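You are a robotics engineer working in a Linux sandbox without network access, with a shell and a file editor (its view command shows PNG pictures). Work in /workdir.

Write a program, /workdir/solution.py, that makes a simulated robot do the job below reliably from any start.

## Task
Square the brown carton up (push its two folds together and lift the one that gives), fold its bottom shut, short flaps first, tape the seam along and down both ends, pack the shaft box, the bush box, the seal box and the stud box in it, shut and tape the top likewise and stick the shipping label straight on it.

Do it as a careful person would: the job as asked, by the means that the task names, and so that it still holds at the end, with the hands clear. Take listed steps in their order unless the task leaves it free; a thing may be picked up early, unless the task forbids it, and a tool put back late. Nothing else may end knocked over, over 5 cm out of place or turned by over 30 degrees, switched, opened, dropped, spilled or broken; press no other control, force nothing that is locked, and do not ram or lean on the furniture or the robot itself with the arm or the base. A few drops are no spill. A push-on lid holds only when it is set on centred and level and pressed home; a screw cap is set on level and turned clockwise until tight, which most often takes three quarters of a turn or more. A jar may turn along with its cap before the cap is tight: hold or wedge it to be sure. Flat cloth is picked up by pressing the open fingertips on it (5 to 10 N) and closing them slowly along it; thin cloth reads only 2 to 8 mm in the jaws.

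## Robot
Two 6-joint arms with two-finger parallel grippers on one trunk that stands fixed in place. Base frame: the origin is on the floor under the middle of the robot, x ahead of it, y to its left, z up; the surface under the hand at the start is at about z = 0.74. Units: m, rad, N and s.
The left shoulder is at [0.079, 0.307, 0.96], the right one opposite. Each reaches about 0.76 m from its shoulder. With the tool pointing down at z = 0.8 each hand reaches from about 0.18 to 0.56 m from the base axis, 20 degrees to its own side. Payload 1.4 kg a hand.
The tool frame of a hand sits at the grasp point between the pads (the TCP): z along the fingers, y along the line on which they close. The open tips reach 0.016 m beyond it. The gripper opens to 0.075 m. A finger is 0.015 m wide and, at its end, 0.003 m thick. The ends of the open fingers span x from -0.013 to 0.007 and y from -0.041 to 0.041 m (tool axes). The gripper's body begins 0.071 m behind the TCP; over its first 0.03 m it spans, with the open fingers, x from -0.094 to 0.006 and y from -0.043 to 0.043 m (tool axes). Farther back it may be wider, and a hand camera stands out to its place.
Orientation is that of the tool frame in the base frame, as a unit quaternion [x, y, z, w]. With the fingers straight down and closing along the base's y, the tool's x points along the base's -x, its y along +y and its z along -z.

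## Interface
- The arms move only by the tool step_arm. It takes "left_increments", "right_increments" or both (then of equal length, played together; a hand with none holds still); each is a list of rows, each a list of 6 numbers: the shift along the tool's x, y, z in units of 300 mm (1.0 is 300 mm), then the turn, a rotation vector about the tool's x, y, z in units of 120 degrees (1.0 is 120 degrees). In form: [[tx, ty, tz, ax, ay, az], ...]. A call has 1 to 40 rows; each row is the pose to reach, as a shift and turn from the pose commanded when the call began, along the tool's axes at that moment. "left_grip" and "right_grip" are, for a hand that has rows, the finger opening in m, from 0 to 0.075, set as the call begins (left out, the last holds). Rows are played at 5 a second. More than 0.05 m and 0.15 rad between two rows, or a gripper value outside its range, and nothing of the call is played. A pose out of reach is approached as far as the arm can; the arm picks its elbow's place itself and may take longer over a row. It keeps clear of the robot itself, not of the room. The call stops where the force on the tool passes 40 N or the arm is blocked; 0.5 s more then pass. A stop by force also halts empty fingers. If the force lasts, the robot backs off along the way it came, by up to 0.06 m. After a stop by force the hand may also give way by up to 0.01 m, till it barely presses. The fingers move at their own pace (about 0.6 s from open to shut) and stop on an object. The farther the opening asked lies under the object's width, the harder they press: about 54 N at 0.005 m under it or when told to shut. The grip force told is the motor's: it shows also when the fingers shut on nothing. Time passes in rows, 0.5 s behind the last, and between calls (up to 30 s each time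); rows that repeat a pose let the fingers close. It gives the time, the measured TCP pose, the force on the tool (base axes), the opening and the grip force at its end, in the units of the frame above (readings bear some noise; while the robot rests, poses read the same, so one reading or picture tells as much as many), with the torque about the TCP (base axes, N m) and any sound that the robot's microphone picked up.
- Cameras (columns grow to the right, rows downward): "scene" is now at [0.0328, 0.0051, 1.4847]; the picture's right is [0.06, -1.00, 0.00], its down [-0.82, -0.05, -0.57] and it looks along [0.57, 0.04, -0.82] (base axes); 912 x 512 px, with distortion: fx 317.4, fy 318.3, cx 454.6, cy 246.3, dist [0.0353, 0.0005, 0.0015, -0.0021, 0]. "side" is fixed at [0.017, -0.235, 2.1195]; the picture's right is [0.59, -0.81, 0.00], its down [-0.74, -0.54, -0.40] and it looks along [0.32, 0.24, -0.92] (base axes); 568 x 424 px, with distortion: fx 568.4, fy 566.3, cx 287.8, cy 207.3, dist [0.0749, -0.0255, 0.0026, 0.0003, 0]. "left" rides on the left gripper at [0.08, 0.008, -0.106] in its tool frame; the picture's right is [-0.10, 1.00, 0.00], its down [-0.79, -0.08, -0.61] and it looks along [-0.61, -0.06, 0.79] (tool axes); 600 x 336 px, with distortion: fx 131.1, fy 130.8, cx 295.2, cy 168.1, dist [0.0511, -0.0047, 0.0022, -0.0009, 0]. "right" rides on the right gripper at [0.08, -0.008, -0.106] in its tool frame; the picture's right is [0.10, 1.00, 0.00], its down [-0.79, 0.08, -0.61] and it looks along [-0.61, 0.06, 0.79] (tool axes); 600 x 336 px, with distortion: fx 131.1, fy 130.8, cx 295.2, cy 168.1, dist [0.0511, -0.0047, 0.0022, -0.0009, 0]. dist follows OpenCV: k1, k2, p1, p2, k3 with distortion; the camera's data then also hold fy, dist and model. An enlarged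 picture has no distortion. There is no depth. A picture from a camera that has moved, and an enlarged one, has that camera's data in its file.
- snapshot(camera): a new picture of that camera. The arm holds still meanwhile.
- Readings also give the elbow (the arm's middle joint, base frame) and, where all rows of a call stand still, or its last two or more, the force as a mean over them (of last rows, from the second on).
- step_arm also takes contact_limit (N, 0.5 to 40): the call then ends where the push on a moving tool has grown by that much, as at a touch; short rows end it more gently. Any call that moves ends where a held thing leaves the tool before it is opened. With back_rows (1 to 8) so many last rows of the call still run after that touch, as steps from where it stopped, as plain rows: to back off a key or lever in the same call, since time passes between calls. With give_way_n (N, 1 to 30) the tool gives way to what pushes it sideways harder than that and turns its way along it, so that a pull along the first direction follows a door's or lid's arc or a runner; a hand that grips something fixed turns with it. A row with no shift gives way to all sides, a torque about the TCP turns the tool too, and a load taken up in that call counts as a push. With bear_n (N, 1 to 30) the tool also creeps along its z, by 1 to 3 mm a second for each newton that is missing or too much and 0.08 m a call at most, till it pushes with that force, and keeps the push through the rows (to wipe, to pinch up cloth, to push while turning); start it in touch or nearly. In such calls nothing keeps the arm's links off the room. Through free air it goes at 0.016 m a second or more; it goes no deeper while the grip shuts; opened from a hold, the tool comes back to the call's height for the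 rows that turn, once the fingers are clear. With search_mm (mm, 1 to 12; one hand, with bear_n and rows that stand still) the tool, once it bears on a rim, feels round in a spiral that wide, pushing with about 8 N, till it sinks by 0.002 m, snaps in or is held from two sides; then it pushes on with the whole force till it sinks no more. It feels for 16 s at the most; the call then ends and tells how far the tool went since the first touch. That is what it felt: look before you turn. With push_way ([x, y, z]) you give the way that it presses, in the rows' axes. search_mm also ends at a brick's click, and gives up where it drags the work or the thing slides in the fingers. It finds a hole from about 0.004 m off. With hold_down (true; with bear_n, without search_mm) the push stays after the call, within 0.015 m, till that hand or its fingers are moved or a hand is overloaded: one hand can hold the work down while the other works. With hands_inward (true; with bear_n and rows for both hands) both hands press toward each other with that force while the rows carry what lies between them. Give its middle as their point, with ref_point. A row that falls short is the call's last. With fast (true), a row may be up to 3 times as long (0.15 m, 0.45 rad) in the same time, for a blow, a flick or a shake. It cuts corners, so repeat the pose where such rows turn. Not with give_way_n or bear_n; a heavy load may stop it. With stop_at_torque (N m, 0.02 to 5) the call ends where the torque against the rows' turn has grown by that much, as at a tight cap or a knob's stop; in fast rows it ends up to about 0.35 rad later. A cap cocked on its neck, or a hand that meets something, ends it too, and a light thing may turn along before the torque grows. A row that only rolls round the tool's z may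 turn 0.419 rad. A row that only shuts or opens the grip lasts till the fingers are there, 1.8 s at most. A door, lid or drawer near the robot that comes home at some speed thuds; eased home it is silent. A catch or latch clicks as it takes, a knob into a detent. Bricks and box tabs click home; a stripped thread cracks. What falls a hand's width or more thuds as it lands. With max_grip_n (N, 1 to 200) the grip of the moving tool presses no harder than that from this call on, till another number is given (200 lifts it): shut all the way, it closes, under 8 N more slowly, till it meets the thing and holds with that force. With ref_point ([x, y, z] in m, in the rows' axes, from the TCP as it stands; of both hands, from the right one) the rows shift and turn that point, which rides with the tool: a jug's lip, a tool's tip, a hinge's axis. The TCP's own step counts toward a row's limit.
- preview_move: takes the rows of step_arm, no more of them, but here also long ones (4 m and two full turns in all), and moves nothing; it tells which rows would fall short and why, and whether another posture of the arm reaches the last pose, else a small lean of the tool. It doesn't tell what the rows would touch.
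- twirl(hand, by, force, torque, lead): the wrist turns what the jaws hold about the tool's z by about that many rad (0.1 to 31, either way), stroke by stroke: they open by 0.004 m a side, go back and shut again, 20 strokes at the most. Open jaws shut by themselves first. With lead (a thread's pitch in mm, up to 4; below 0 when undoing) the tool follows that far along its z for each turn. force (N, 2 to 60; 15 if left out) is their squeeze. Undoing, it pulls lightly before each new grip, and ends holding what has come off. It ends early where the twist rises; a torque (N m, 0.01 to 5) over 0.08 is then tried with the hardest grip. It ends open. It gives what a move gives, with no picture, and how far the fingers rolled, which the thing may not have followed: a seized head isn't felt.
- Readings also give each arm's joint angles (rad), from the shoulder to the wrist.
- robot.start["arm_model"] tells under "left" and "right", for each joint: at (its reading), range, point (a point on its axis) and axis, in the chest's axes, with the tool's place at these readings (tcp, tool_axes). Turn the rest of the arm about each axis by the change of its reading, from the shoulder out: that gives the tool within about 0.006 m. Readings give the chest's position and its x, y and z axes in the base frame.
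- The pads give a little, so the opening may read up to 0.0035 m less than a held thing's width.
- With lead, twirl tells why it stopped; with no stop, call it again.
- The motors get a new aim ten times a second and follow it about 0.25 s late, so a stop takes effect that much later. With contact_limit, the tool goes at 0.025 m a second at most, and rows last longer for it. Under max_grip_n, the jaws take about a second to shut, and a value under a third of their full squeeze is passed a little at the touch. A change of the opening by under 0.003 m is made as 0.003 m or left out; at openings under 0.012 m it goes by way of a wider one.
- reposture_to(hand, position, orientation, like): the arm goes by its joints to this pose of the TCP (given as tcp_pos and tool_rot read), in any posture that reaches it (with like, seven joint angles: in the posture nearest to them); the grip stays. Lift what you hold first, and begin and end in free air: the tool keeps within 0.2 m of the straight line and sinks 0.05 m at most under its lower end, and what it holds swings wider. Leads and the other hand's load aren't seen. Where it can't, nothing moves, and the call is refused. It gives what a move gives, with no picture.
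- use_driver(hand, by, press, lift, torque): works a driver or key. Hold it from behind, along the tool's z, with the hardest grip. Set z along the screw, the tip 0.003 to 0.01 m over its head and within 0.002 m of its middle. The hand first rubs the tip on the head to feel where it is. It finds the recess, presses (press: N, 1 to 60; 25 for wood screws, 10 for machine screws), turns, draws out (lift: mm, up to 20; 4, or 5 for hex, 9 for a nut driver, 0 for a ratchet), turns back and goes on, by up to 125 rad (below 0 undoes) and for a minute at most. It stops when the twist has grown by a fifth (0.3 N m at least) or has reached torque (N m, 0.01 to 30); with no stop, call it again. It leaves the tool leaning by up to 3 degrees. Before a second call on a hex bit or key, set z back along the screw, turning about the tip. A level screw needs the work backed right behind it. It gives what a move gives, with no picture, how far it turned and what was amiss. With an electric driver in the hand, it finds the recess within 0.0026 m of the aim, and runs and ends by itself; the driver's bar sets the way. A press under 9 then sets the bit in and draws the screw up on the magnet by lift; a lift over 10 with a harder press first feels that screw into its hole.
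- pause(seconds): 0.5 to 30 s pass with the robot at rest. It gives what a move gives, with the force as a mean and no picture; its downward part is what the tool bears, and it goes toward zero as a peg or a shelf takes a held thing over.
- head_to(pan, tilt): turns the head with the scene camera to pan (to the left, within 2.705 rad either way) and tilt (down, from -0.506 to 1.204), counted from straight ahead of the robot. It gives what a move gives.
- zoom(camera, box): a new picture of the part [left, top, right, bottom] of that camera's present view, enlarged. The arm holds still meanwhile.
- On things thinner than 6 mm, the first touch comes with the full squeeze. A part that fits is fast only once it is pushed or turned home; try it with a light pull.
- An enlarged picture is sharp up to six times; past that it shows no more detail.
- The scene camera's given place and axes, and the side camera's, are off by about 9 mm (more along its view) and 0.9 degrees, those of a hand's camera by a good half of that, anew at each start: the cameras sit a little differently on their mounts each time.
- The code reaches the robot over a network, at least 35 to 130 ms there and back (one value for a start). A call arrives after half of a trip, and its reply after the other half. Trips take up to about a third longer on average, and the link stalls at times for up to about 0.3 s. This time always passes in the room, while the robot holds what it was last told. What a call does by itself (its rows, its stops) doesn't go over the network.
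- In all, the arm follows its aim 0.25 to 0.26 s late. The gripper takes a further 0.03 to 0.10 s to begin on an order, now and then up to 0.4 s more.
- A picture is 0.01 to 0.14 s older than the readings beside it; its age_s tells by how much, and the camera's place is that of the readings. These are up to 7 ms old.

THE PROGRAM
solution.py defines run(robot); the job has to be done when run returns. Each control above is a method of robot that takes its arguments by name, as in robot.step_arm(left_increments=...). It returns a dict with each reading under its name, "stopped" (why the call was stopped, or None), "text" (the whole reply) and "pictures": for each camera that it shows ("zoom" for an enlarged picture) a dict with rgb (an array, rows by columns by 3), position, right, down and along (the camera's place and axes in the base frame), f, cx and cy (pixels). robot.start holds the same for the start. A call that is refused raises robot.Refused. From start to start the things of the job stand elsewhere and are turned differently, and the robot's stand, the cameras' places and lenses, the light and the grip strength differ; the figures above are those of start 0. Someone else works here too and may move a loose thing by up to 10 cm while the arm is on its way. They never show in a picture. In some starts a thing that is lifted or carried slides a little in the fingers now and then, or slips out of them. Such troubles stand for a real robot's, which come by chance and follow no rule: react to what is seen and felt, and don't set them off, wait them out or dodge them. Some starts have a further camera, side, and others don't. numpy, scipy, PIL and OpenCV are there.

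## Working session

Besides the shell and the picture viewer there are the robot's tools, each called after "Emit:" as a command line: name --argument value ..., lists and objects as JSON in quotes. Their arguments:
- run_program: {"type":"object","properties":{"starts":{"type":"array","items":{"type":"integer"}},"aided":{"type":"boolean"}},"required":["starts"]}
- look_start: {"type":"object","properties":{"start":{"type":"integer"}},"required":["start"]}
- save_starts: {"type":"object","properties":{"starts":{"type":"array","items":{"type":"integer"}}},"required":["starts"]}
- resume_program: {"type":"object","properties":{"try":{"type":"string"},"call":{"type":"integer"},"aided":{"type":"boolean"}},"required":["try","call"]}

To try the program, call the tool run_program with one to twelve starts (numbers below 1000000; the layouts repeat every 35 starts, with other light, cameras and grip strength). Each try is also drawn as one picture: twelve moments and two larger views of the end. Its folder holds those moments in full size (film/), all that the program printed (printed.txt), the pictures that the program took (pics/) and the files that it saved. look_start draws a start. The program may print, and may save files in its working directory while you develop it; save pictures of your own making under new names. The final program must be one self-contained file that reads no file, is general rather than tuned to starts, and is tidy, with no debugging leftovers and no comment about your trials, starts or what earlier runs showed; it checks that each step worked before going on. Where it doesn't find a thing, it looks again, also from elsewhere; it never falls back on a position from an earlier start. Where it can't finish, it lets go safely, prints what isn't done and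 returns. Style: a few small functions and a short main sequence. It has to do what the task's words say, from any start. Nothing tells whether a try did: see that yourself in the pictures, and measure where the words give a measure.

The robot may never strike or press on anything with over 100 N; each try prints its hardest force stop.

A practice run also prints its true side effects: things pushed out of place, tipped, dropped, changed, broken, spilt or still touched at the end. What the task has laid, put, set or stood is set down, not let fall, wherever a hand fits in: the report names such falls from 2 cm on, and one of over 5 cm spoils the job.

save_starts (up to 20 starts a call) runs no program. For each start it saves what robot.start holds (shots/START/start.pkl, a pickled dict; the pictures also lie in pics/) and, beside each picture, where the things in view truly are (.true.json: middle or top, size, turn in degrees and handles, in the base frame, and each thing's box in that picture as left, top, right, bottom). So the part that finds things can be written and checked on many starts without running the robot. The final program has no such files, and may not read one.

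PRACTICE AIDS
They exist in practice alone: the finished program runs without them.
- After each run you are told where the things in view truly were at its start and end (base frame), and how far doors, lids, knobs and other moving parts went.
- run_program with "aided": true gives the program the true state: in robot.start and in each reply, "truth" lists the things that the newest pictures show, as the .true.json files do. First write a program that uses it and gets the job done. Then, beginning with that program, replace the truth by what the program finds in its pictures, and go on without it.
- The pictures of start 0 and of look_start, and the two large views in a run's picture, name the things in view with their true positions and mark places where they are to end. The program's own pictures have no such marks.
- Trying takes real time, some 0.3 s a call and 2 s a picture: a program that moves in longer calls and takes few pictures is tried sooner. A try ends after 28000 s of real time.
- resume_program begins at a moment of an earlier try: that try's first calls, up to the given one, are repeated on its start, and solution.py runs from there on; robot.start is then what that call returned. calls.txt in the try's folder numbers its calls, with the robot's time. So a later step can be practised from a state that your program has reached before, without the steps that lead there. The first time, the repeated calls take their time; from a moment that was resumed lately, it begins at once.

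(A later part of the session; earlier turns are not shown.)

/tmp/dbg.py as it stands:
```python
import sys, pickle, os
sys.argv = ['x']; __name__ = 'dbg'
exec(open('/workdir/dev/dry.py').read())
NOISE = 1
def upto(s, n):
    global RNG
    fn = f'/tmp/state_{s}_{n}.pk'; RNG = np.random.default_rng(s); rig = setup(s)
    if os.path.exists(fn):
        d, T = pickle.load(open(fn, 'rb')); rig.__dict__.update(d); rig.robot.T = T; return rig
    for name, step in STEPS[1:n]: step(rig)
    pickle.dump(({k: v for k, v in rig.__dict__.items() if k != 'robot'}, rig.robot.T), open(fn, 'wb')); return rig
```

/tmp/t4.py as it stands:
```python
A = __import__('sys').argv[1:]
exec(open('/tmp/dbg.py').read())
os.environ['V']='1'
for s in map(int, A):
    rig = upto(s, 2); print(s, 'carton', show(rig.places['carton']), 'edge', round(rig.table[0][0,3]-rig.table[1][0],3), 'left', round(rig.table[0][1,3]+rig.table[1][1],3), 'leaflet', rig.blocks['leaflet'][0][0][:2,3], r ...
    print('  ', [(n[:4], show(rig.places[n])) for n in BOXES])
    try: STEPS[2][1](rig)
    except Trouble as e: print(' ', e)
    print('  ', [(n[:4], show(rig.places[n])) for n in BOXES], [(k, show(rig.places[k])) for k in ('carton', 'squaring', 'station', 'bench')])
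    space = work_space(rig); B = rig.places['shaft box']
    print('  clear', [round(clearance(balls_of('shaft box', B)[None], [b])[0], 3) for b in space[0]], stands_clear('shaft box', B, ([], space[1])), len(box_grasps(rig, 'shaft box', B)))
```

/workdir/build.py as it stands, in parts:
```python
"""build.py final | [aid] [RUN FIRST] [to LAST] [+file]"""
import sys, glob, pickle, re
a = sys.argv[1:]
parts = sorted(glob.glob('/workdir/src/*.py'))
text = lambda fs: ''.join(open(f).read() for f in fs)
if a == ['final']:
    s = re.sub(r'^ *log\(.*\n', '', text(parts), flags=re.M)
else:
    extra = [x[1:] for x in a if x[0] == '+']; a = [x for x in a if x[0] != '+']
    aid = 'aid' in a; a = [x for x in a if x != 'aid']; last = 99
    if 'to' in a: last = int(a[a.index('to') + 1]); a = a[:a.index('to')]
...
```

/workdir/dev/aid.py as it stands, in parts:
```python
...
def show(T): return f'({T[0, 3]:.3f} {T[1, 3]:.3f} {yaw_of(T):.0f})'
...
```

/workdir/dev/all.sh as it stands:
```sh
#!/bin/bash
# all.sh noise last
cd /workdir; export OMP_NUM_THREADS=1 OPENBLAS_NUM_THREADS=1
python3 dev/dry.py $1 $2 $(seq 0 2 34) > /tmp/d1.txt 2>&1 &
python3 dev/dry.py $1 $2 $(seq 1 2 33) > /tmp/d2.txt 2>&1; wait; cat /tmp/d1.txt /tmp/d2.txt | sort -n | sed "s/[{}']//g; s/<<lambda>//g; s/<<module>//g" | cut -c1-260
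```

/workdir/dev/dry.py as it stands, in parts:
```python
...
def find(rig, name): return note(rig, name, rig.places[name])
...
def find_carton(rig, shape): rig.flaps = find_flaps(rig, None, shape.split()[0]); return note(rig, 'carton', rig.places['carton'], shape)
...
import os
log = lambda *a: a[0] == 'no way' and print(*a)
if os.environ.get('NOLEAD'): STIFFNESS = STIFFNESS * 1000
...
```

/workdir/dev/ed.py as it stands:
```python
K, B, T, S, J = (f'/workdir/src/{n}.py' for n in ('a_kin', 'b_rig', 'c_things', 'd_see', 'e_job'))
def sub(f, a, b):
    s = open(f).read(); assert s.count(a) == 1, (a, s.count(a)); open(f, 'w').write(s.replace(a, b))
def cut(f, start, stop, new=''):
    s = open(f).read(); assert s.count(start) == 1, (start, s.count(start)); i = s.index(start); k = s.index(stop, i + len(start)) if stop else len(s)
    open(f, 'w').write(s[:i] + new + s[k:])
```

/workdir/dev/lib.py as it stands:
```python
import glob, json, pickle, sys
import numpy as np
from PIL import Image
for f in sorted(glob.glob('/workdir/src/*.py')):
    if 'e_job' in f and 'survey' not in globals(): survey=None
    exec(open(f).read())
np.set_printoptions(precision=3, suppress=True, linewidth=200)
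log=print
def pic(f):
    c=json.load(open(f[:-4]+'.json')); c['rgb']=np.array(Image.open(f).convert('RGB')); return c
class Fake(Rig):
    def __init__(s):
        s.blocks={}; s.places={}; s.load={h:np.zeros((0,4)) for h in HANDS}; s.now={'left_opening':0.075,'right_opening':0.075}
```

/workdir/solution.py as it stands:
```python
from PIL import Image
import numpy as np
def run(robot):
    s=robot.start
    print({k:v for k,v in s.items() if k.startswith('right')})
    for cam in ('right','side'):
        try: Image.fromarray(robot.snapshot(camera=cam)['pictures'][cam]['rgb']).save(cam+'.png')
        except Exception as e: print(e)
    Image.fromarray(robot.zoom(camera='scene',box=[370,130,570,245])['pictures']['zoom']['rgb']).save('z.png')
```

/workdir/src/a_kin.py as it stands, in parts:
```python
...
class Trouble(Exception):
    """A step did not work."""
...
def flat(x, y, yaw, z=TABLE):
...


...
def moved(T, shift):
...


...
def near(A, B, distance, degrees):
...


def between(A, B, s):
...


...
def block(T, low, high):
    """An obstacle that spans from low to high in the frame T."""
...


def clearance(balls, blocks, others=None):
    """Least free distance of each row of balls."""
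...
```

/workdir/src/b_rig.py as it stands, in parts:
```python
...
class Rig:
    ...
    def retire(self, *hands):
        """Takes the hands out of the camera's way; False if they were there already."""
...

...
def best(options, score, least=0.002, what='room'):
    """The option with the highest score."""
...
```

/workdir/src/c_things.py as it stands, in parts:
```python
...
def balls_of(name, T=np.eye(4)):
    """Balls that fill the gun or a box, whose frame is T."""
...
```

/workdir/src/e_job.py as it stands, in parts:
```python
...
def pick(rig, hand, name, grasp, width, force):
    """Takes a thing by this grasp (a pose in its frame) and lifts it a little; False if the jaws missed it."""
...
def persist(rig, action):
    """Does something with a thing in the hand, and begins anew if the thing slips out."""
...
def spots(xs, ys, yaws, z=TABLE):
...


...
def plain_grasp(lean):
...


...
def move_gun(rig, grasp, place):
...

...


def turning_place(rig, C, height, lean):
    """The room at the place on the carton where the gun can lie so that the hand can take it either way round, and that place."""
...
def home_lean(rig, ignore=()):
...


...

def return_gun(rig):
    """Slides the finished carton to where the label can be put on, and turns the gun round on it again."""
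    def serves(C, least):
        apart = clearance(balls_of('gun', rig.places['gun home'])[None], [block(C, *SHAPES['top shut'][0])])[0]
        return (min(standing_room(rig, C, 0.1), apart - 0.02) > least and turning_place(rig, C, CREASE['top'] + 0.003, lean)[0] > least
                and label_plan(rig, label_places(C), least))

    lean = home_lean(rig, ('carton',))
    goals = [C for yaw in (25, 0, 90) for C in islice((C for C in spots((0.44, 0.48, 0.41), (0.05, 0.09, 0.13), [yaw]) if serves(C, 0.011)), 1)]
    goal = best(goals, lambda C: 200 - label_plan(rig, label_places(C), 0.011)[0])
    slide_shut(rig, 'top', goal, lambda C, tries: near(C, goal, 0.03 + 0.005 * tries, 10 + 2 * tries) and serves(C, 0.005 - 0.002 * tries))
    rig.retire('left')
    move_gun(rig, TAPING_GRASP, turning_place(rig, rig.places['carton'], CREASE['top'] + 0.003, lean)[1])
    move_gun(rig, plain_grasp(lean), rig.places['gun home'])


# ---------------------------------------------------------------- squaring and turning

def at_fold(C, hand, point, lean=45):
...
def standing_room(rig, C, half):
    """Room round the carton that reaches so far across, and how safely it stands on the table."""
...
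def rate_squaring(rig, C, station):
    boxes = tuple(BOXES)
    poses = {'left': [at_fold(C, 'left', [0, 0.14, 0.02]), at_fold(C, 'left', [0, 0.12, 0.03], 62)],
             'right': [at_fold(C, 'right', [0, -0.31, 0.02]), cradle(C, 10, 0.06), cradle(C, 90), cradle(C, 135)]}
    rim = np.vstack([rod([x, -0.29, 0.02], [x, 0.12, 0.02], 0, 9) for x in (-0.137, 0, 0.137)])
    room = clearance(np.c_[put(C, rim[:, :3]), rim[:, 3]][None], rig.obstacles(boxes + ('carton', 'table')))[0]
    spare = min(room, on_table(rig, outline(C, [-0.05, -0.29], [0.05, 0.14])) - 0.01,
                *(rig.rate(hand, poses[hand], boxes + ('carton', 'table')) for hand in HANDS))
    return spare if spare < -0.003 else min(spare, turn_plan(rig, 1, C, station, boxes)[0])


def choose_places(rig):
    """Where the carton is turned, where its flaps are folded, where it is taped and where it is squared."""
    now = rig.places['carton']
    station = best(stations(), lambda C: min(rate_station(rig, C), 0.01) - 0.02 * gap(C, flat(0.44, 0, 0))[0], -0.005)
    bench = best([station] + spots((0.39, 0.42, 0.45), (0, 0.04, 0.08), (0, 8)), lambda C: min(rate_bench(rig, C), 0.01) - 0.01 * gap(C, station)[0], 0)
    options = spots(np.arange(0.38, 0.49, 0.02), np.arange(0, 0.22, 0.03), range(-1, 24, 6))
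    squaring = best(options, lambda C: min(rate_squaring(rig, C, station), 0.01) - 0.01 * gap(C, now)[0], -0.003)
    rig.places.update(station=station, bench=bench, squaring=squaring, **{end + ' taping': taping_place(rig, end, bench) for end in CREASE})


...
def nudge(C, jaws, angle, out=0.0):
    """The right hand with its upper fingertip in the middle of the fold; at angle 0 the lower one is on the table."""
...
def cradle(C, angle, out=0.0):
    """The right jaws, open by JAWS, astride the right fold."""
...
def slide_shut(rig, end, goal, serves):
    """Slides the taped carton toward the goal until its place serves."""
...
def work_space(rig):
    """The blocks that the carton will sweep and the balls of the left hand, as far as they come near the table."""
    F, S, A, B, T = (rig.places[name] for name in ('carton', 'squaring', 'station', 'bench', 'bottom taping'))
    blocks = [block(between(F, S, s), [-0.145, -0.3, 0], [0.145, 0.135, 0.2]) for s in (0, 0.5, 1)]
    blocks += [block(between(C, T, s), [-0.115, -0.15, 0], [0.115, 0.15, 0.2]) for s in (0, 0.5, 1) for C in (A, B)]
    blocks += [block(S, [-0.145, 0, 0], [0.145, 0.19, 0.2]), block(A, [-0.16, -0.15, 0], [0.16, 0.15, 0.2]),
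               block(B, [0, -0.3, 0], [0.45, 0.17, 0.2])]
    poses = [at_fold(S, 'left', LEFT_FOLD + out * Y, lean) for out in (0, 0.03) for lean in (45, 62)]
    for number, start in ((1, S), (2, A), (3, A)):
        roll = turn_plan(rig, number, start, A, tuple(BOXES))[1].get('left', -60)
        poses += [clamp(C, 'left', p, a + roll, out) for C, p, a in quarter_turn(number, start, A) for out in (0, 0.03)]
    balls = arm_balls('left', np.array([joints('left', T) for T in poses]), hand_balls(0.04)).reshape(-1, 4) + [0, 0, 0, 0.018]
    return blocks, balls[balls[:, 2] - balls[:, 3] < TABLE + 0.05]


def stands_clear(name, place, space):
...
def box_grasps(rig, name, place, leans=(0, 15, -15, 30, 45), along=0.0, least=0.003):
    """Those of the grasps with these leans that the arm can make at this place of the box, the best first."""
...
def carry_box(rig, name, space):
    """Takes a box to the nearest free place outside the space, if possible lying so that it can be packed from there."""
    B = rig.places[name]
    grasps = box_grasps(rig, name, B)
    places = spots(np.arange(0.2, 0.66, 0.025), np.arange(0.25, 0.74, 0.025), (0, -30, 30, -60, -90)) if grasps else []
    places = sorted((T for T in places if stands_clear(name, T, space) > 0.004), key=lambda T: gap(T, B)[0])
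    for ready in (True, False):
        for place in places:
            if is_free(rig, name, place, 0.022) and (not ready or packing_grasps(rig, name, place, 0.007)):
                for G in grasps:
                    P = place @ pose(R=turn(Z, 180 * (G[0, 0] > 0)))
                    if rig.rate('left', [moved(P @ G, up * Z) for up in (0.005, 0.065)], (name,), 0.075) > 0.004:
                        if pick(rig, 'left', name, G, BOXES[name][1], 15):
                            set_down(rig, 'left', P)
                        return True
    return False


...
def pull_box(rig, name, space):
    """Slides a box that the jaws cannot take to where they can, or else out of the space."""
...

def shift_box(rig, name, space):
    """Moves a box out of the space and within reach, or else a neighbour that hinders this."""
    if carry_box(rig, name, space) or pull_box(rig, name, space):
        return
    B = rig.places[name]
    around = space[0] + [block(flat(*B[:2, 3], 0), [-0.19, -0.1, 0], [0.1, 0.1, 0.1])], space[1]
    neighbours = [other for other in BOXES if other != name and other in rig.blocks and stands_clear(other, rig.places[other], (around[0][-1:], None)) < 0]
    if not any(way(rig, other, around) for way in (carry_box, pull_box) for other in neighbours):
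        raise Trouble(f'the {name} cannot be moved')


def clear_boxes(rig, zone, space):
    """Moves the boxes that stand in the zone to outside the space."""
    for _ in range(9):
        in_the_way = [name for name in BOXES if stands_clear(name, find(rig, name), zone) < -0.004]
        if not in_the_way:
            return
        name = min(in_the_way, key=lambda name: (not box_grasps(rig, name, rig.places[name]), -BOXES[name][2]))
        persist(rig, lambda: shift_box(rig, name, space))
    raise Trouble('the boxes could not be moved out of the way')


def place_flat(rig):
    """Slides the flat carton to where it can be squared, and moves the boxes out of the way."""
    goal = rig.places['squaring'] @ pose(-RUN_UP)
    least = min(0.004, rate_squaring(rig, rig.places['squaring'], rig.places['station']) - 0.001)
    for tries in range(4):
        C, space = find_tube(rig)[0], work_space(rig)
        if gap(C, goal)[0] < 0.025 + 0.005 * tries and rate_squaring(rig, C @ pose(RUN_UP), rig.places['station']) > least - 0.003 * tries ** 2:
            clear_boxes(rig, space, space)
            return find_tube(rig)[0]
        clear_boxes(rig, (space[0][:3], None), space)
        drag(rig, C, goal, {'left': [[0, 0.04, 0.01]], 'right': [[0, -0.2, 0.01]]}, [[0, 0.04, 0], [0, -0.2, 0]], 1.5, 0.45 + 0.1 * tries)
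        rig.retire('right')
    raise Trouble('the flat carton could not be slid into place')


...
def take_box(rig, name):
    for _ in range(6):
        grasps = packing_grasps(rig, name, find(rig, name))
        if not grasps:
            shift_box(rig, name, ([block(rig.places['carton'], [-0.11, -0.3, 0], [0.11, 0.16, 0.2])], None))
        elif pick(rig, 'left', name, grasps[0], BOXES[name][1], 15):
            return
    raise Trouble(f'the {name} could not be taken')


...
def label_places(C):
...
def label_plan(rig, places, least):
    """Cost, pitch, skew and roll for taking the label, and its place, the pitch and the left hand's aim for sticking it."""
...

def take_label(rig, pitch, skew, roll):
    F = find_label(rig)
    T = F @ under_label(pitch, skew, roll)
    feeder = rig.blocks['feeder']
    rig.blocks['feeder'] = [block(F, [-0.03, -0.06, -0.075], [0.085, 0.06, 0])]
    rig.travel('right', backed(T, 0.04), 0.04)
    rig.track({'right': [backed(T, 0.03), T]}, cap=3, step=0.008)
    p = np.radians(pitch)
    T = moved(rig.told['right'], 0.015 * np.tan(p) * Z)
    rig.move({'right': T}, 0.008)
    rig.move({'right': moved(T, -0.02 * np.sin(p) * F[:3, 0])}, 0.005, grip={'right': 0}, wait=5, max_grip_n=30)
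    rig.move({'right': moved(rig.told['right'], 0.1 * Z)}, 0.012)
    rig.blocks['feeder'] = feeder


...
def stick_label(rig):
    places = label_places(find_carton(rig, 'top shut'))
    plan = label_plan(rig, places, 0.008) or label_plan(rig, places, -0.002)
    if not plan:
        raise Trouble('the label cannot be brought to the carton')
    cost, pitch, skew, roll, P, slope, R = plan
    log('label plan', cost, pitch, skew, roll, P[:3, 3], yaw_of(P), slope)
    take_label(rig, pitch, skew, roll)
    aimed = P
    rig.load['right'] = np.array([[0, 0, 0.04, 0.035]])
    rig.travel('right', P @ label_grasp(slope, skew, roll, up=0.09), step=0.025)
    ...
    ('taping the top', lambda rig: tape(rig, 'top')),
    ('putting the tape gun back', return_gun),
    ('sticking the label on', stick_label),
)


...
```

```bash
cd /workdir; cat > /tmp/e4.py <<'EOF'
exec(open('/workdir/dev/ed.py').read())
cut(J, "    B = rig.places[name]\n    around =", "def clear_boxes", '''    for side in (0.1, 0.19):
        zone = [block(flat(*rig.places[name][:2, 3], 0), [-0.19, -0.1, 0], [0.1, side, 0.1])]
        neighbours = [other for other in BOXES if other != name and other in rig.blocks and stands_clear(other, rig.places[other], (zone, None)) < 0]
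        if any(way(rig, other, (space[0] + zone, space[1])) for way in (carry_box, pull_box) for other in neighbours):
            return
    raise Trouble(f'the {name} cannot be moved')


''')
EOF
python3 /tmp/e4.py; rm /tmp/state_*; time dev/all.sh 1 17
```

```text
0 t 1010 cpu 33 gun: 6, drag: 3, stud: 2, seal: 2, swin: 4, slid: 1, shaf: 1, bush: 1 (0.38,0.18,17) (0.45,0.12,14) (0.45,0.08,0) (0.45,-0.06,60)  
1 t 1032 cpu 31 gun: 6, drag: 3, stud: 2, seal: 2, slid: 2, bush: 2, swin: 2, shaf: 1 (0.46,0.03,5) (0.45,0.00,0) (0.45,0.00,0) (0.48,-0.06,67)  l shaft box -0.006 slide_box<pull_box
2 t 995 cpu 32 gun: 6, bush: 2, seal: 2, drag: 3, slid: 1, stud: 2, swin: 2, shaf: 2 (0.42,0.15,11) (0.45,0.00,0) (0.45,0.00,0) (0.45,-0.06,60)  
3 t 997 cpu 31 gun: 6, drag: 3, stud: 2, seal: 2, swin: 2, slid: 2, shaf: 1, bush: 1 (0.42,0.15,11) (0.45,0.00,0) (0.45,0.00,0) (0.45,-0.06,60)  
4 t 991 cpu 33 gun: 6, bush: 2, drag: 3, shaf: 2, stud: 2, seal: 2, swin: 2 (0.38,0.15,11) (0.45,0.00,0) (0.45,0.00,0) (0.42,-0.09,53)  arms 0.003 insist<roll
5 t 1063 cpu 33 gun: 6, drag: 3, bush: 4, stud: 2, slid: 1, shaf: 2, swin: 2, seal: 2 (0.42,0.15,11) (0.48,0.06,8) (0.48,0.06,8) (0.45,-0.06,60)  
6 t 982 cpu 29 gun: 6, seal: 2, drag: 3, shaf: 2, swin: 2, bush: 2, slid: 1, stud: 1 (0.44,0.03,5) (0.48,0.03,4) (0.48,0.03,4) (0.42,-0.09,53)  r feeder -0.006 meet_folds<crack_open; l body -0.011 slide_box<pull_box
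7 t 992 cpu 31 gun: 6, slid: 2, drag: 3, bush: 2, shaf: 2, swin: 2, seal: 2, stud: 1 (0.46,0.03,5) (0.45,0.00,0) (0.45,0.00,0) (0.45,-0.06,60)  r gun -0.014 meet_folds<crack_open
8 t 997 cpu 32 gun: 6, drag: 5, stud: 2, seal: 2, swin: 2, shaf: 2, bush: 1 (0.42,0.15,11) (0.45,0.09,13) (0.45,0.09,13) (0.45,-0.06,60)  
9 t 965 cpu 32 gun: 6, drag: 3, shaf: 2, stud: 2, slid: 1, swin: 2, bush: 1, seal: 1 (0.40,0.06,11) (0.45,0.00,0) (0.45,0.00,0) (0.42,-0.09,53)  
10 t 1004 cpu 31 gun: 6, drag: 3, stud: 2, swin: 2, slid: 2, shaf: 1, bush: 1, seal: 1 (0.42,0.15,11) (0.45,0.03,4) (0.45,0.03,4) (0.48,-0.06,67)  r feeder -0.003 turn_over<upend
11 t 976 cpu 30 gun: 6, drag: 3, shaf: 2, stud: 2, swin: 2, slid: 2, bush: 1, seal: 1 (0.38,0.15,11) (0.45,0.00,0) (0.45,0.00,0) (0.42,-0.09,53)  l shaft box -0.005 turn_over<upend
12 t 960 cpu 28 gun: 6, seal: 2, drag: 3, shaf: 2, bush: 2, swin: 2, stud: 1 (0.38,0.15,11) (0.42,0.03,5) (0.42,0.03,5) (0.42,-0.09,53)  arms -0.008 insist<roll
13 t 1050 cpu 33 gun: 6, drag: 5, seal: 2, swin: 8, bush: 3, slid: 2, shaf: 1, stud: 1 (0.42,0.15,11) (0.45,0.09,13) (0.45,0.09,13) (0.48,-0.06,67)  r feeder -0.006 meet_folds<crack_open; arms 0.002 insist<leave
14 t 947 cpu 29 gun: 6, stud: 2, drag: 3, shaf: 2, swin: 2, bush: 1, seal: 1 (0.44,0.03,5) (0.48,0.03,4) (0.48,0.03,4) (0.42,-0.09,53)  r feeder -0.003 drag<place_flat; r feeder -0.003 meet_folds<crack_open
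15 t 960 cpu 29 gun: 6, drag: 3, bush: 2, stud: 2, seal: 2, swin: 2, shaf: 1 (0.38,0.18,17) (0.39,0.12,17) (0.42,0.08,0) (0.42,-0.06,53)  r feeder -0.006 meet_folds<crack_open; r feeder -0.004 turn_over<upend
16 t 998 cpu 33 gun: 6, drag: 3, bush: 2, seal: 2, slid: 1, shaf: 2, swin: 2, stud: 1 (0.40,0.03,5) (0.45,0.00,0) (0.45,0.00,0) (0.39,-0.09,45)  arms 0.003 insist<roll
17 t 1010 cpu 34 gun: 6, drag: 3, bush: 2, stud: 2, seal: 2, swin: 2, slid: 1, shaf: 1 (0.42,0.15,11) (0.45,0.00,0) (0.45,0.00,0) (0.48,-0.06,67)  
18 t 47 cpu 9 gun: 2 (0.38,0.09,5) (0.39,0.03,8) (0.42,0.04,0) (0.39,-0.09,67) FAIL 2 the shaft box cannot be moved @shift_box<persist<clear_boxes r body -0.006 pick<take_gun
19 t 927 cpu 34 gun: 6, drag: 3, seal: 2, swin: 2, shaf: 1, bush: 1, stud: 1 (0.40,0.06,11) (0.45,0.00,0) (0.45,0.00,0) (0.42,-0.09,53)  arms -0.008 insist<roll
20 t 1001 cpu 35 gun: 6, drag: 4, bush: 3, stud: 2, swin: 2, slid: 1, shaf: 1, seal: 1 (0.42,0.15,11) (0.45,0.03,4) (0.45,0.03,4) (0.45,-0.06,60)  
21 t 1011 cpu 41 gun: 6, drag: 3, stud: 2, seal: 2, swin: 2, slid: 2, shaf: 1, bush: 1 (0.46,0.12,5) (0.45,0.00,0) (0.45,0.00,0) (0.51,0.00,60)  r gun -0.004 turn_over<upend
22 t 935 cpu 29 gun: 6, drag: 3, shaf: 2, swin: 2, bush: 1, seal: 1, stud: 1 (0.40,0.06,11) (0.45,0.00,0) (0.45,0.00,0) (0.42,-0.09,53)  
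23 t 1050 cpu 29 gun: 6, drag: 5, seal: 2, swin: 4, slid: 1, shaf: 2, bush: 1, stud: 1 (0.42,0.18,11) (0.42,0.15,20) (0.42,0.08,0) (0.48,-0.06,67)  
24 t 960 cpu 29 gun: 6, drag: 3, bush: 2, seal: 2, slid: 1, stud: 2, swin: 2, shaf: 1 (0.38,0.15,11) (0.45,0.03,4) (0.45,0.03,4) (0.42,-0.09,53)  r body -0.006 pick<take_gun; l body -0.008 slide_box<pull_box
25 t 973 cpu 29 gun: 6, drag: 3, shaf: 2, bush: 2, stud: 2, swin: 2, slid: 1, seal: 1 (0.40,0.15,11) (0.45,0.00,0) (0.45,0.00,0) (0.42,-0.09,53)  arms -0.008 insist<roll
26 t 1005 cpu 29 gun: 6, drag: 3, bush: 2, stud: 2, swin: 3, slid: 2, shaf: 1, seal: 1 (0.42,0.15,11) (0.48,0.06,8) (0.48,0.06,8) (0.48,-0.06,67)  arms 0.002 insist<leave; l bush box -0.003 slide_box<pull_box
27 t 965 cpu 30 gun: 6, drag: 3, shaf: 2, stud: 2, swin: 2, bush: 1, slid: 1, seal: 1 (0.42,0.15,11) (0.45,0.09,13) (0.45,0.09,13) (0.42,-0.09,53)  arms 0.002 insist<leave
28 t 986 cpu 29 gun: 6, drag: 5, bush: 2, stud: 2, seal: 2, swin: 3, shaf: 1 (0.38,0.18,17) (0.45,0.09,13) (0.45,0.09,13) (0.42,-0.09,53)  
29 t 950 cpu 30 gun: 6, drag: 3, bush: 2, seal: 2, swin: 2, slid: 1, shaf: 1, stud: 1 (0.46,0.03,5) (0.45,0.00,0) (0.45,0.00,0) (0.45,-0.06,60)  r gun -0.011 meet_folds<crack_open
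30 t 1005 cpu 31 gun: 6, drag: 4, bush: 2, stud: 2, slid: 1, swin: 2, shaf: 2, seal: 1 (0.42,0.15,11) (0.48,0.06,8) (0.48,0.06,8) (0.48,-0.06,67)  arms 0.002 insist<leave
31 t 945 cpu 28 gun: 6, drag: 3, stud: 2, swin: 2, slid: 2, shaf: 1, bush: 1, seal: 1 (0.38,0.18,17) (0.45,0.00,0) (0.45,0.00,0) (0.42,-0.09,53)  arms -0.008 insist<roll
32 t 883 cpu 27 gun: 6, shaf: 2, drag: 3, seal: 2, swin: 2, bush: 1, stud: 1 (0.38,0.18,17) (0.48,0.06,8) (0.48,0.06,8) (0.42,-0.09,53) FAIL 17 the label cannot be brought to the carton @stick_label r body -0.006 pick<take_gun; arms 0.002 insist<leave
33 t 1006 cpu 33 gun: 6, shaf: 2, bush: 2, drag: 3, stud: 2, seal: 2, swin: 2 (0.42,0.15,11) (0.45,0.00,0) (0.45,0.00,0) (0.42,-0.09,53)  
34 t 998 cpu 31 gun: 6, drag: 4, bush: 2, stud: 2, seal: 2, swin: 2, slid: 1, shaf: 1 (0.38,0.18,17) (0.42,0.12,12) (0.42,0.08,0) (0.42,-0.06,53)  arms 0.003 bend<fold_short_flaps; arms -0.001 insist<leave; r feeder -0.008 turn_over<upend; r feeder -0.006 trav
real	9m1.361s
user	17m42.561s
sys	0m3.244s
```

```bash
cd /workdir; cat > /tmp/e5.py <<'EOF'
exec(open('/workdir/dev/ed.py').read())
s = open(J).read(); i = s.index('def return_gun(rig):'); k = s.index('# ---------------------------------------------------------------- squaring')
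open(J, 'w').write(s[:i] + '''def return_gun(rig):
    """Turns the gun round again on the finished carton and lays it where it was found."""
    lean = home_lean(rig)
    move_gun(rig, TAPING_GRASP, turning_place(rig, find_carton(rig, 'top shut'), CREASE['top'] + 0.003, lean)[1])
    move_gun(rig, plain_grasp(lean), rig.places['gun home'])
    rig.retire()
    if not near(find(rig, 'gun'), rig.places['gun home'], 0.03, 20):
        move_gun(rig, plain_grasp(lean), rig.places['gun home'])


''' + s[k:])
sub(J, "def take_label(rig, pitch", '''def place_finished(rig):
    """Slides the finished carton to where the label can be put on and the gun be turned round on it."""
    def serves(C, least):
        apart = clearance(balls_of('gun', rig.places['gun home'])[None], [block(C, *SHAPES['top shut'][0])])[0]
        return (min(standing_room(rig, C, 0.1), apart - 0.02) > least and turning_place(rig, C, CREASE['top'] + 0.003, lean)[0] > least
                and label_plan(rig, label_places(C), least))

    lean = home_lean(rig, ('carton',))
    goals = [C for yaw in (25, 0, 90) for C in islice((C for C in spots((0.44, 0.48, 0.41), (0.05, 0.09, 0.13), [yaw]) if serves(C, 0.011)), 1)]
    goal = best(goals, lambda C: 200 - label_plan(rig, label_places(C), 0.011)[0])
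    slide_shut(rig, 'top', goal, lambda C, tries: near(C, goal, 0.03 + 0.005 * tries, 10 + 2 * tries) and serves(C, 0.005 - 0.002 * tries))


def take_label(rig, pitch''')
sub(J, '''    places = label_places(find_carton(rig, 'top shut'))
''', '''    place_finished(rig)
    places = label_places(rig.places['carton'])
''')
sub(J, """    ('putting the tape gun back', return_gun),
    ('sticking the label on', stick_label),
""", """    ('sticking the label on', stick_label),
    ('putting the tape gun back', return_gun),
""")
EOF
python3 /tmp/e5.py; export OMP_NUM_THREADS=1 NOLEAD=1; (python3 dev/dry.py 1 17 7 29 6 32 > /tmp/a1.txt 2>&1 & python3 dev/dry.py 1 17 12 34 13 15 > /tmp/a2.txt 2>&1; wait; cat /tmp/a1.txt /tmp/a2.txt | cut -c1-400)
```

```text
7 t 920 cpu 31 {'gun': 6, 'slid': 2, 'drag': 3, 'bush': 2, 'shaf': 2, 'swin': 2, 'seal': 2, 'stud': 1} (0.46,0.03,5) (0.45,0.00,0) (0.45,0.00,0) (0.45,-0.06,60)  r gun -0.009 meet_folds<crack_open
29 t 881 cpu 29 {'gun': 6, 'drag': 3, 'bush': 2, 'seal': 2, 'swin': 2, 'slid': 1, 'shaf': 1, 'stud': 1} (0.46,0.03,5) (0.45,0.00,0) (0.45,0.00,0) (0.45,-0.06,60)  r gun -0.007 meet_folds<crack_open
6 t 913 cpu 27 {'gun': 6, 'seal': 2, 'drag': 3, 'shaf': 2, 'swin': 2, 'bush': 2, 'slid': 1, 'stud': 1} (0.44,0.03,5) (0.48,0.03,4) (0.48,0.03,4) (0.42,-0.09,53)  
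32 t 879 cpu 28 {'gun': 6, 'shaf': 2, 'drag': 3, 'seal': 2, 'swin': 2, 'bush': 1, 'stud': 1} (0.38,0.18,17) (0.48,0.06,8) (0.48,0.06,8) (0.42,-0.09,53)  r body -0.006 pick<take_gun; arms 0.002 insist<leave
12 t 900 cpu 28 {'gun': 6, 'seal': 2, 'drag': 3, 'shaf': 2, 'bush': 2, 'swin': 2, 'stud': 1} (0.38,0.15,11) (0.42,0.03,5) (0.42,0.03,5) (0.42,-0.09,53)  
34 t 925 cpu 29 {'gun': 6, 'drag': 4, 'bush': 2, 'stud': 2, 'seal': 2, 'swin': 2, 'slid': 1, 'shaf': 1} (0.38,0.18,17) (0.42,0.12,12) (0.42,0.08,0) (0.42,-0.06,53)  arms 0.003 bend<fold_short_flaps; arms -0.001 insist<leave; r feeder -0.008 turn_over<upend; r feeder -0.006 travel<retire; l bush box -0.002 travel<slide_box
13 t 968 cpu 29 {'gun': 6, 'drag': 5, 'seal': 2, 'swin': 8, 'bush': 3, 'slid': 2, 'shaf': 1, 'stud': 1} (0.42,0.15,11) (0.45,0.09,13) (0.45,0.09,13) (0.48,-0.06,67)  arms 0.002 insist<leave
15 t 891 cpu 28 {'gun': 6, 'drag': 3, 'bush': 2, 'stud': 2, 'seal': 2, 'swin': 2, 'shaf': 1} (0.38,0.18,17) (0.39,0.12,17) (0.42,0.08,0) (0.42,-0.06,53)  r feeder -0.004 turn_over<upend
```

```bash
cd /workdir; python3 - <<'EOF'
exec(open('/workdir/dev/ed.py').read())
sub(J, "'right': [at_fold(C, 'right', [0, -0.31, 0.02]), cradle(C, 10, 0.06)", "'right': [nudge(C, 0.01, 0, 0.03), cradle(C, 10, 0.06)")
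EOF
export OMP_NUM_THREADS=1; (python3 dev/dry.py 1 3 7 29 6 14 > /tmp/a1.txt 2>&1 & python3 dev/dry.py 1 3 13 15 34 21 > /tmp/a2.txt 2>&1; wait; cat /tmp/a1.txt /tmp/a2.txt | cut -c1-300); python3 build.py aid to 1; python3 -m pyflakes solution.py 2>&1 | head -20; python3 - <<'EOF'
import ast, builtins, symtable
src = open('/workdir/solution.py').read(); t = symtable.symtable(src, 's', 'exec'); G = {s.get_name() for s in t.get_symbols() if s.is_assigned() or s.is_imported() or s.is_namespace()} | set(dir(builtins))
def walk(t):
    for s in t.get_symbols():
        if s.is_global() and s.is_referenced() and s.get_name() not in G: print('undefined', s.get_name(), 'in', t.get_name())
    for c in t.get_children(): walk(c)
walk(t)
EOF
```

```text
7 t 206 cpu 18 {'gun': 2, 'slid': 2, 'drag': 2, 'bush': 1, 'stud': 1} (0.42,0.06,11) (0.45,0.00,0) (0.45,0.00,0) (0.45,-0.06,60)  
29 t 189 cpu 17 {'gun': 2, 'bush': 1, 'drag': 1, 'stud': 1, 'seal': 1} (0.42,0.15,11) (0.45,0.00,0) (0.45,0.00,0) (0.45,-0.06,60)  
6 t 48 cpu 14 {'gun': 2} (0.38,0.18,17) (0.48,0.03,4) (0.48,0.03,4) (0.42,-0.09,53) FAIL 2 the stud box cannot be moved @shift_box<<lambda><persist<clear_boxes 
14 t 183 cpu 16 {'gun': 2, 'stud': 1, 'drag': 2, 'shaf': 1} (0.46,0.03,5) (0.48,0.03,4) (0.48,0.03,4) (0.42,-0.09,53)  
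13 t 213 cpu 14 {'gun': 2, 'drag': 4, 'seal': 1} (0.42,0.15,11) (0.45,0.09,13) (0.45,0.09,13) (0.48,-0.06,67)  r feeder -0.003 meet_folds<crack_open
15 t 187 cpu 16 {'gun': 2, 'drag': 1, 'bush': 1, 'stud': 1, 'seal': 1} (0.38,0.18,17) (0.39,0.12,17) (0.42,0.08,0) (0.42,-0.06,53)  r feeder -0.006 meet_folds<crack_open
34 t 208 cpu 16 {'gun': 2, 'drag': 2, 'bush': 1, 'stud': 1, 'seal': 1} (0.38,0.18,17) (0.42,0.12,12) (0.42,0.08,0) (0.42,-0.06,53)  
21 t 179 cpu 12 {'gun': 2, 'drag': 1, 'stud': 1, 'seal': 1} (0.46,0.12,5) (0.45,0.00,0) (0.45,0.00,0) (0.51,0.00,60)  
python3.13: No module named pyflakes
undefined RIG in keep_match
undefined choose in run
undefined extra in run
```

```bash
cd /workdir; sed -i "s/'shaft box'/NAME/g; s/^A = /NAME = 'stud box'; A = /" /tmp/t4.py; cat >> /tmp/t4.py <<'EOF'
    print('feeder', show(rig.places['feeder']), 'gun', show(rig.places['gun']))
    now = rig.places['carton']; st = rig.places['station']
    R = sorted(((round(rate_squaring(rig, C, st), 3), show(C)) for C in spots(np.arange(0.38, 0.49, 0.02), np.arange(0, 0.22, 0.03), range(-1, 24, 6))), reverse=True); print([(float(a), b) for a, b in R[:14]])
EOF
python3 /tmp/t4.py 6
```

```text
6 carton (0.36,0.22,-14) edge 0.22 left 0.718 leaflet [0.748 0.173] [0.06  0.22  0.145]
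   [('shaf', '(0.48,0.43,-83)'), ('bush', '(0.27,0.50,47)'), ('seal', '(0.57,0.23,-88)'), ('stud', '(0.19,0.22,-98)')]
  the stud box cannot be moved
   [('shaf', '(0.48,0.43,-83)'), ('bush', '(0.27,0.50,47)'), ('seal', '(0.57,0.23,-88)'), ('stud', '(0.19,0.22,-98)')] [('carton', '(0.36,0.22,-14)'), ('squaring', '(0.38,0.18,17)'), ('station', '(0.48,0.03,4)'), ('bench', '(0.48,0.03,4)')]
  clear [np.float64(-0.003), np.float64(0.01), np.float64(-0.008), np.float64(0.149), np.float64(0.149), np.float64(0.153), np.float64(0.153), np.float64(0.186), np.float64(0.186), np.float64(-0.008), np.float64(0.105), np.float64(0.257)] 0.09660037886787012 0
feeder (0.33,-0.38,22) gun (0.40,-0.51,-165)
[(0.006, '(0.48,0.09,5)'), (0.006, '(0.48,0.06,5)'), (0.006, '(0.46,0.12,5)'), (0.006, '(0.46,0.09,5)'), (0.006, '(0.46,0.06,5)'), (0.006, '(0.44,0.12,5)'), (0.006, '(0.44,0.12,11)'), (0.006, '(0.44,0.09,5)'), (0.006, '(0.42,0.15,11)'), (0.006, '(0.42,0.12,11)'), (0.006, '(0.42,0.09,11)'), (0.006, '(0.42,0.06,11)'), (0.006, '(0.40,0.15,11)'), (0.006, '(0.40,0.12,11)')]
```

```bash
cd /workdir; cat > /tmp/e6.py <<'EOF'
exec(open('/workdir/dev/ed.py').read())
cut(J, "def shift_box(rig", "def place_flat", '''def shift_box(rig, name, space):
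    """Moves a box out of the space and within reach, or else a neighbour that hinders this; False if nothing can be moved."""
    if carry_box(rig, name, space) or pull_box(rig, name, space):
        return True
    for side in (0.1, 0.19):
        zone = [block(flat(*rig.places[name][:2, 3], 0), [-0.19, -0.1, 0], [0.1, side, 0.1])]
        neighbours = [other for other in BOXES if other != name and other in rig.blocks and stands_clear(other, rig.places[other], (zone, None)) < 0]
        if any(way(rig, other, (space[0] + zone, space[1])) for way in (carry_box, pull_box) for other in neighbours):
            return True
    return False


def clear_boxes(rig, zone, space):
    """Moves the boxes that stand in the zone to outside the space, but for those that cannot be moved yet."""
    for _ in range(10):
        names = [name for name in BOXES if stands_clear(name, find(rig, name), zone) < -0.004]
        names.sort(key=lambda name: (not box_grasps(rig, name, rig.places[name]), -BOXES[name][2]))
        if not any(persist(rig, lambda: shift_box(rig, name, space)) for name in names):
            return log('left in the way', [(name, stands_clear(name, rig.places[name], zone)) for name in names])
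    raise Trouble('the boxes could not be moved out of the way')


''')
sub(J, '''        if not grasps:
            shift_box(rig, name, ([block(rig.places['carton'], [-0.11, -0.3, 0], [0.11, 0.16, 0.2])], None))
        elif pick(rig, 'left', name, grasps[0], BOXES[name][1], 15):
            return
''', '''        if grasps and pick(rig, 'left', name, grasps[0], BOXES[name][1], 15):
            return
        if not grasps and not shift_box(rig, name, ([block(rig.places['carton'], [-0.11, -0.3, 0], [0.11, 0.16, 0.2])], None)):
            break
''')
sub(J, '''    squaring = best(options, lambda C: min(rate_squaring(rig, C, station), 0.01) - 0.01 * gap(C, now)[0], -0.003)
''', '''    awkward = [name for name in BOXES if not box_grasps(rig, name, rig.places[name])]
    squaring = best(options, lambda C: min(rate_squaring(rig, C, station), 0.01) - 0.01 * gap(C, now)[0]
                    - 0.002 * sum(stands_clear(name, rig.places[name], ([flat_room(C)], None)) < 0 for name in awkward), -0.007)
''')
sub(J, "    blocks = [block(between(F, S, s), [-0.145, -0.3, 0], [0.145, 0.135, 0.2]) for s in (0, 0.5, 1)]", "    blocks = [flat_room(between(F, S, s)) for s in (0, 0.5, 1)]")
sub(J, "def choose_places(rig):", '''def flat_room(C):
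    return block(C, [-0.145, -0.3, 0], [0.145, 0.135, 0.2])


def choose_places(rig):''')
EOF
python3 /tmp/e6.py; sed -i "s/^log = lambda \*a: a\[0\] == 'no way' and print(\*a)/log = lambda *a: (a[0] == 'no way' or a[0] == 'left in the way' and a[1]) and print(*a)/" dev/dry.py; time dev/all.sh 1 12
```

```text
0 t 691 cpu 28 gun: 3, drag: 4, stud: 2, seal: 2, swin: 3, slid: 1, shaf: 2, bush: 1 (0.40,0.15,11) (0.45,0.12,14) (0.45,0.08,0) (0.45,-0.06,60)  
left in the way [(shaft box, np.float64(-0.008669902491325642))]
left in the way [(shaft box, np.float64(-0.05100000000000006))]
left in the way [(shaft box, np.float64(-0.05100000000000006))]
1 t 653 cpu 25 gun: 3, drag: 2, stud: 2, seal: 2, slid: 2, bush: 2, swin: 1, shaf: 1 (0.42,0.06,11) (0.45,0.00,0) (0.45,0.00,0) (0.48,-0.06,67)  l shaft box -0.006 slide_box<pull_box
2 t 638 cpu 30 gun: 3, bush: 2, seal: 2, drag: 2, slid: 1, stud: 2, swin: 1, shaf: 2 (0.42,0.15,11) (0.45,0.00,0) (0.45,0.00,0) (0.45,-0.06,60)  
3 t 625 cpu 28 gun: 3, drag: 2, stud: 2, seal: 2, swin: 1, slid: 2, shaf: 1, bush: 1 (0.42,0.15,11) (0.45,0.00,0) (0.45,0.00,0) (0.45,-0.06,60)  
4 t 634 cpu 32 gun: 3, bush: 2, drag: 2, shaf: 2, stud: 2, seal: 2, swin: 1 (0.38,0.15,11) (0.45,0.00,0) (0.45,0.00,0) (0.42,-0.09,53)  
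5 t 688 cpu 32 gun: 3, drag: 2, bush: 4, stud: 2, slid: 1, shaf: 2, swin: 1, seal: 2 (0.42,0.15,11) (0.48,0.06,8) (0.48,0.06,8) (0.45,-0.06,60)  
6 t 621 cpu 26 gun: 3, drag: 2, shaf: 2, slid: 3, swin: 1, bush: 2, seal: 1, stud: 1 (0.40,0.15,11) (0.48,0.03,4) (0.48,0.03,4) (0.42,-0.09,53)  l body -0.011 slide_box<pull_box
7 t 625 cpu 26 gun: 3, bush: 2, slid: 4, swin: 1, drag: 1, seal: 2, shaf: 1, stud: 1 (0.48,0.06,5) (0.45,0.00,0) (0.45,0.00,0) (0.45,-0.06,60)  
8 t 637 cpu 25 gun: 3, drag: 4, stud: 2, seal: 2, swin: 1, shaf: 2, bush: 1 (0.38,0.18,17) (0.45,0.09,13) (0.45,0.09,13) (0.45,-0.06,60)  
9 t 598 cpu 26 gun: 3, drag: 2, shaf: 2, stud: 2, slid: 1, swin: 1, bush: 1, seal: 1 (0.40,0.06,11) (0.45,0.00,0) (0.45,0.00,0) (0.42,-0.09,53)  
10 t 661 cpu 23 gun: 3, drag: 4, stud: 2, swin: 1, slid: 2, shaf: 1, bush: 1, seal: 1 (0.42,0.15,11) (0.45,0.03,4) (0.45,0.03,4) (0.48,-0.06,67)  r feeder -0.003 turn_over<upend
11 t 609 cpu 24 gun: 3, drag: 2, shaf: 2, stud: 2, swin: 1, slid: 2, bush: 1, seal: 1 (0.38,0.15,11) (0.45,0.00,0) (0.45,0.00,0) (0.42,-0.09,53)  l shaft box -0.005 turn_over<upend
12 t 610 cpu 21 gun: 3, seal: 2, drag: 2, shaf: 2, bush: 2, swin: 1, stud: 1 (0.38,0.15,11) (0.42,0.03,5) (0.42,0.03,5) (0.42,-0.09,53)  
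13 t 697 cpu 24 gun: 3, drag: 5, seal: 2, swin: 1, bush: 3, slid: 2, shaf: 1, stud: 1 (0.42,0.15,11) (0.45,0.09,13) (0.45,0.09,13) (0.48,-0.06,67)  r feeder -0.003 meet_folds<crack_open; arms 0.002 insist<leave
14 t 604 cpu 23 gun: 3, stud: 2, drag: 3, shaf: 2, swin: 1, bush: 1, seal: 1 (0.46,0.03,5) (0.48,0.03,4) (0.48,0.03,4) (0.42,-0.09,53)  arms 0.003 bend<fold_short_flaps; arms -0.001 insist<leave
15 t 600 cpu 22 gun: 3, drag: 2, bush: 2, stud: 2, seal: 2, swin: 1, shaf: 1 (0.38,0.18,17) (0.39,0.12,17) (0.42,0.08,0) (0.42,-0.06,53)  r feeder -0.006 meet_folds<crack_open; r feeder -0.004 turn_over<upend
16 t 634 cpu 25 gun: 3, drag: 2, bush: 2, seal: 2, slid: 1, shaf: 2, swin: 1, stud: 1 (0.40,0.03,5) (0.45,0.00,0) (0.45,0.00,0) (0.39,-0.09,45)  
17 t 640 cpu 26 gun: 3, drag: 2, bush: 2, stud: 2, seal: 2, swin: 1, slid: 1, shaf: 1 (0.42,0.15,11) (0.45,0.00,0) (0.45,0.00,0) (0.48,-0.06,67)  
18 t 471 cpu 17 gun: 3, drag: 2, seal: 1, slid: 1, swin: 1 (0.38,0.12,5) (0.39,0.03,8) (0.42,0.04,0) (0.39,-0.09,67) FAIL 9 the shaft box could not be taken @take_box<persist<pack r body -0.006 pick<take_gun; l body -0.009 slide_box<pull_box
19 t 616 cpu 26 gun: 3, seal: 2, drag: 3, stud: 2, swin: 1, shaf: 1, bush: 1 (0.40,0.15,11) (0.45,0.00,0) (0.45,0.00,0) (0.42,-0.09,53)  
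20 t 637 cpu 26 gun: 3, drag: 3, bush: 3, stud: 2, swin: 1, slid: 1, shaf: 1, seal: 1 (0.42,0.15,11) (0.45,0.03,4) (0.45,0.03,4) (0.45,-0.06,60)  
21 t 646 cpu 37 gun: 3, drag: 2, stud: 2, seal: 2, swin: 1, slid: 2, shaf: 1, bush: 1 (0.46,0.12,5) (0.45,0.00,0) (0.45,0.00,0) (0.51,0.00,60)  r gun -0.004 turn_over<upend
22 t 574 cpu 24 gun: 3, drag: 2, shaf: 2, swin: 1, bush: 1, seal: 1, stud: 1 (0.40,0.06,11) (0.45,0.00,0) (0.45,0.00,0) (0.42,-0.09,53)  
23 t 688 cpu 23 gun: 3, drag: 4, seal: 2, swin: 3, slid: 1, shaf: 2, bush: 1, stud: 1 (0.42,0.18,11) (0.42,0.15,20) (0.42,0.08,0) (0.48,-0.06,67)  
24 t 607 cpu 24 gun: 3, shaf: 2, drag: 2, bush: 2, seal: 2, swin: 1, slid: 1, stud: 1 (0.40,0.15,11) (0.45,0.03,4) (0.45,0.03,4) (0.42,-0.09,53)  r body -0.006 pick<take_gun; l body -0.009 slide_box<pull_box
25 t 619 cpu 24 gun: 3, drag: 2, shaf: 2, bush: 2, stud: 2, swin: 1, slid: 1, seal: 1 (0.40,0.15,11) (0.45,0.00,0) (0.45,0.00,0) (0.42,-0.09,53)  
26 t 633 cpu 23 gun: 3, drag: 2, bush: 2, stud: 2, swin: 2, slid: 2, shaf: 1, seal: 1 (0.42,0.15,11) (0.48,0.06,8) (0.48,0.06,8) (0.48,-0.06,67)  arms 0.002 insist<leave; l bush box -0.003 slide_box<pull_box
27 t 602 cpu 24 gun: 3, drag: 2, shaf: 2, stud: 2, swin: 1, bush: 1, slid: 1, seal: 1 (0.42,0.15,11) (0.45,0.09,13) (0.45,0.09,13) (0.42,-0.09,53)  arms 0.002 insist<leave
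28 t 627 cpu 25 gun: 3, drag: 4, bush: 2, stud: 2, seal: 2, swin: 2, shaf: 1 (0.38,0.18,17) (0.45,0.09,13) (0.45,0.09,13) (0.42,-0.09,53)  
29 t 622 cpu 26 gun: 3, bush: 2, drag: 2, stud: 2, seal: 2, swin: 1, slid: 1, shaf: 1 (0.42,0.15,11) (0.45,0.00,0) (0.45,0.00,0) (0.45,-0.06,60)  
30 t 639 cpu 25 gun: 3, drag: 3, bush: 2, stud: 2, slid: 1, swin: 1, shaf: 2, seal: 1 (0.42,0.15,11) (0.48,0.06,8) (0.48,0.06,8) (0.48,-0.06,67)  arms 0.002 insist<leave
31 t 611 cpu 22 gun: 3, drag: 3, stud: 2, swin: 1, slid: 2, shaf: 1, bush: 1, seal: 1 (0.38,0.18,17) (0.45,0.00,0) (0.45,0.00,0) (0.42,-0.09,53)  
32 t 590 cpu 21 gun: 3, shaf: 2, drag: 2, seal: 2, swin: 1, bush: 1, stud: 1 (0.38,0.18,17) (0.48,0.06,8) (0.48,0.06,8) (0.42,-0.09,53)  r body -0.006 pick<take_gun; arms 0.002 insist<leave
33 t 638 cpu 25 gun: 3, shaf: 2, bush: 2, drag: 2, stud: 2, seal: 2, swin: 1 (0.42,0.15,11) (0.45,0.00,0) (0.45,0.00,0) (0.42,-0.09,53)  
34 t 640 cpu 24 gun: 3, drag: 3, bush: 2, stud: 2, seal: 2, swin: 1, slid: 1, shaf: 1 (0.38,0.18,17) (0.42,0.12,12) (0.42,0.08,0) (0.42,-0.06,53)  arms 0.003 bend<fold_short_flaps; arms -0.001 insist<leave; r feeder -0.008 turn_over<upend; r feeder -0.006 trav
real	7m26.275s
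user	14m41.443s
sys	0m1.851s
```

```bash
cd /workdir; python3 build.py aid to 1
```

```text
(no output)
```

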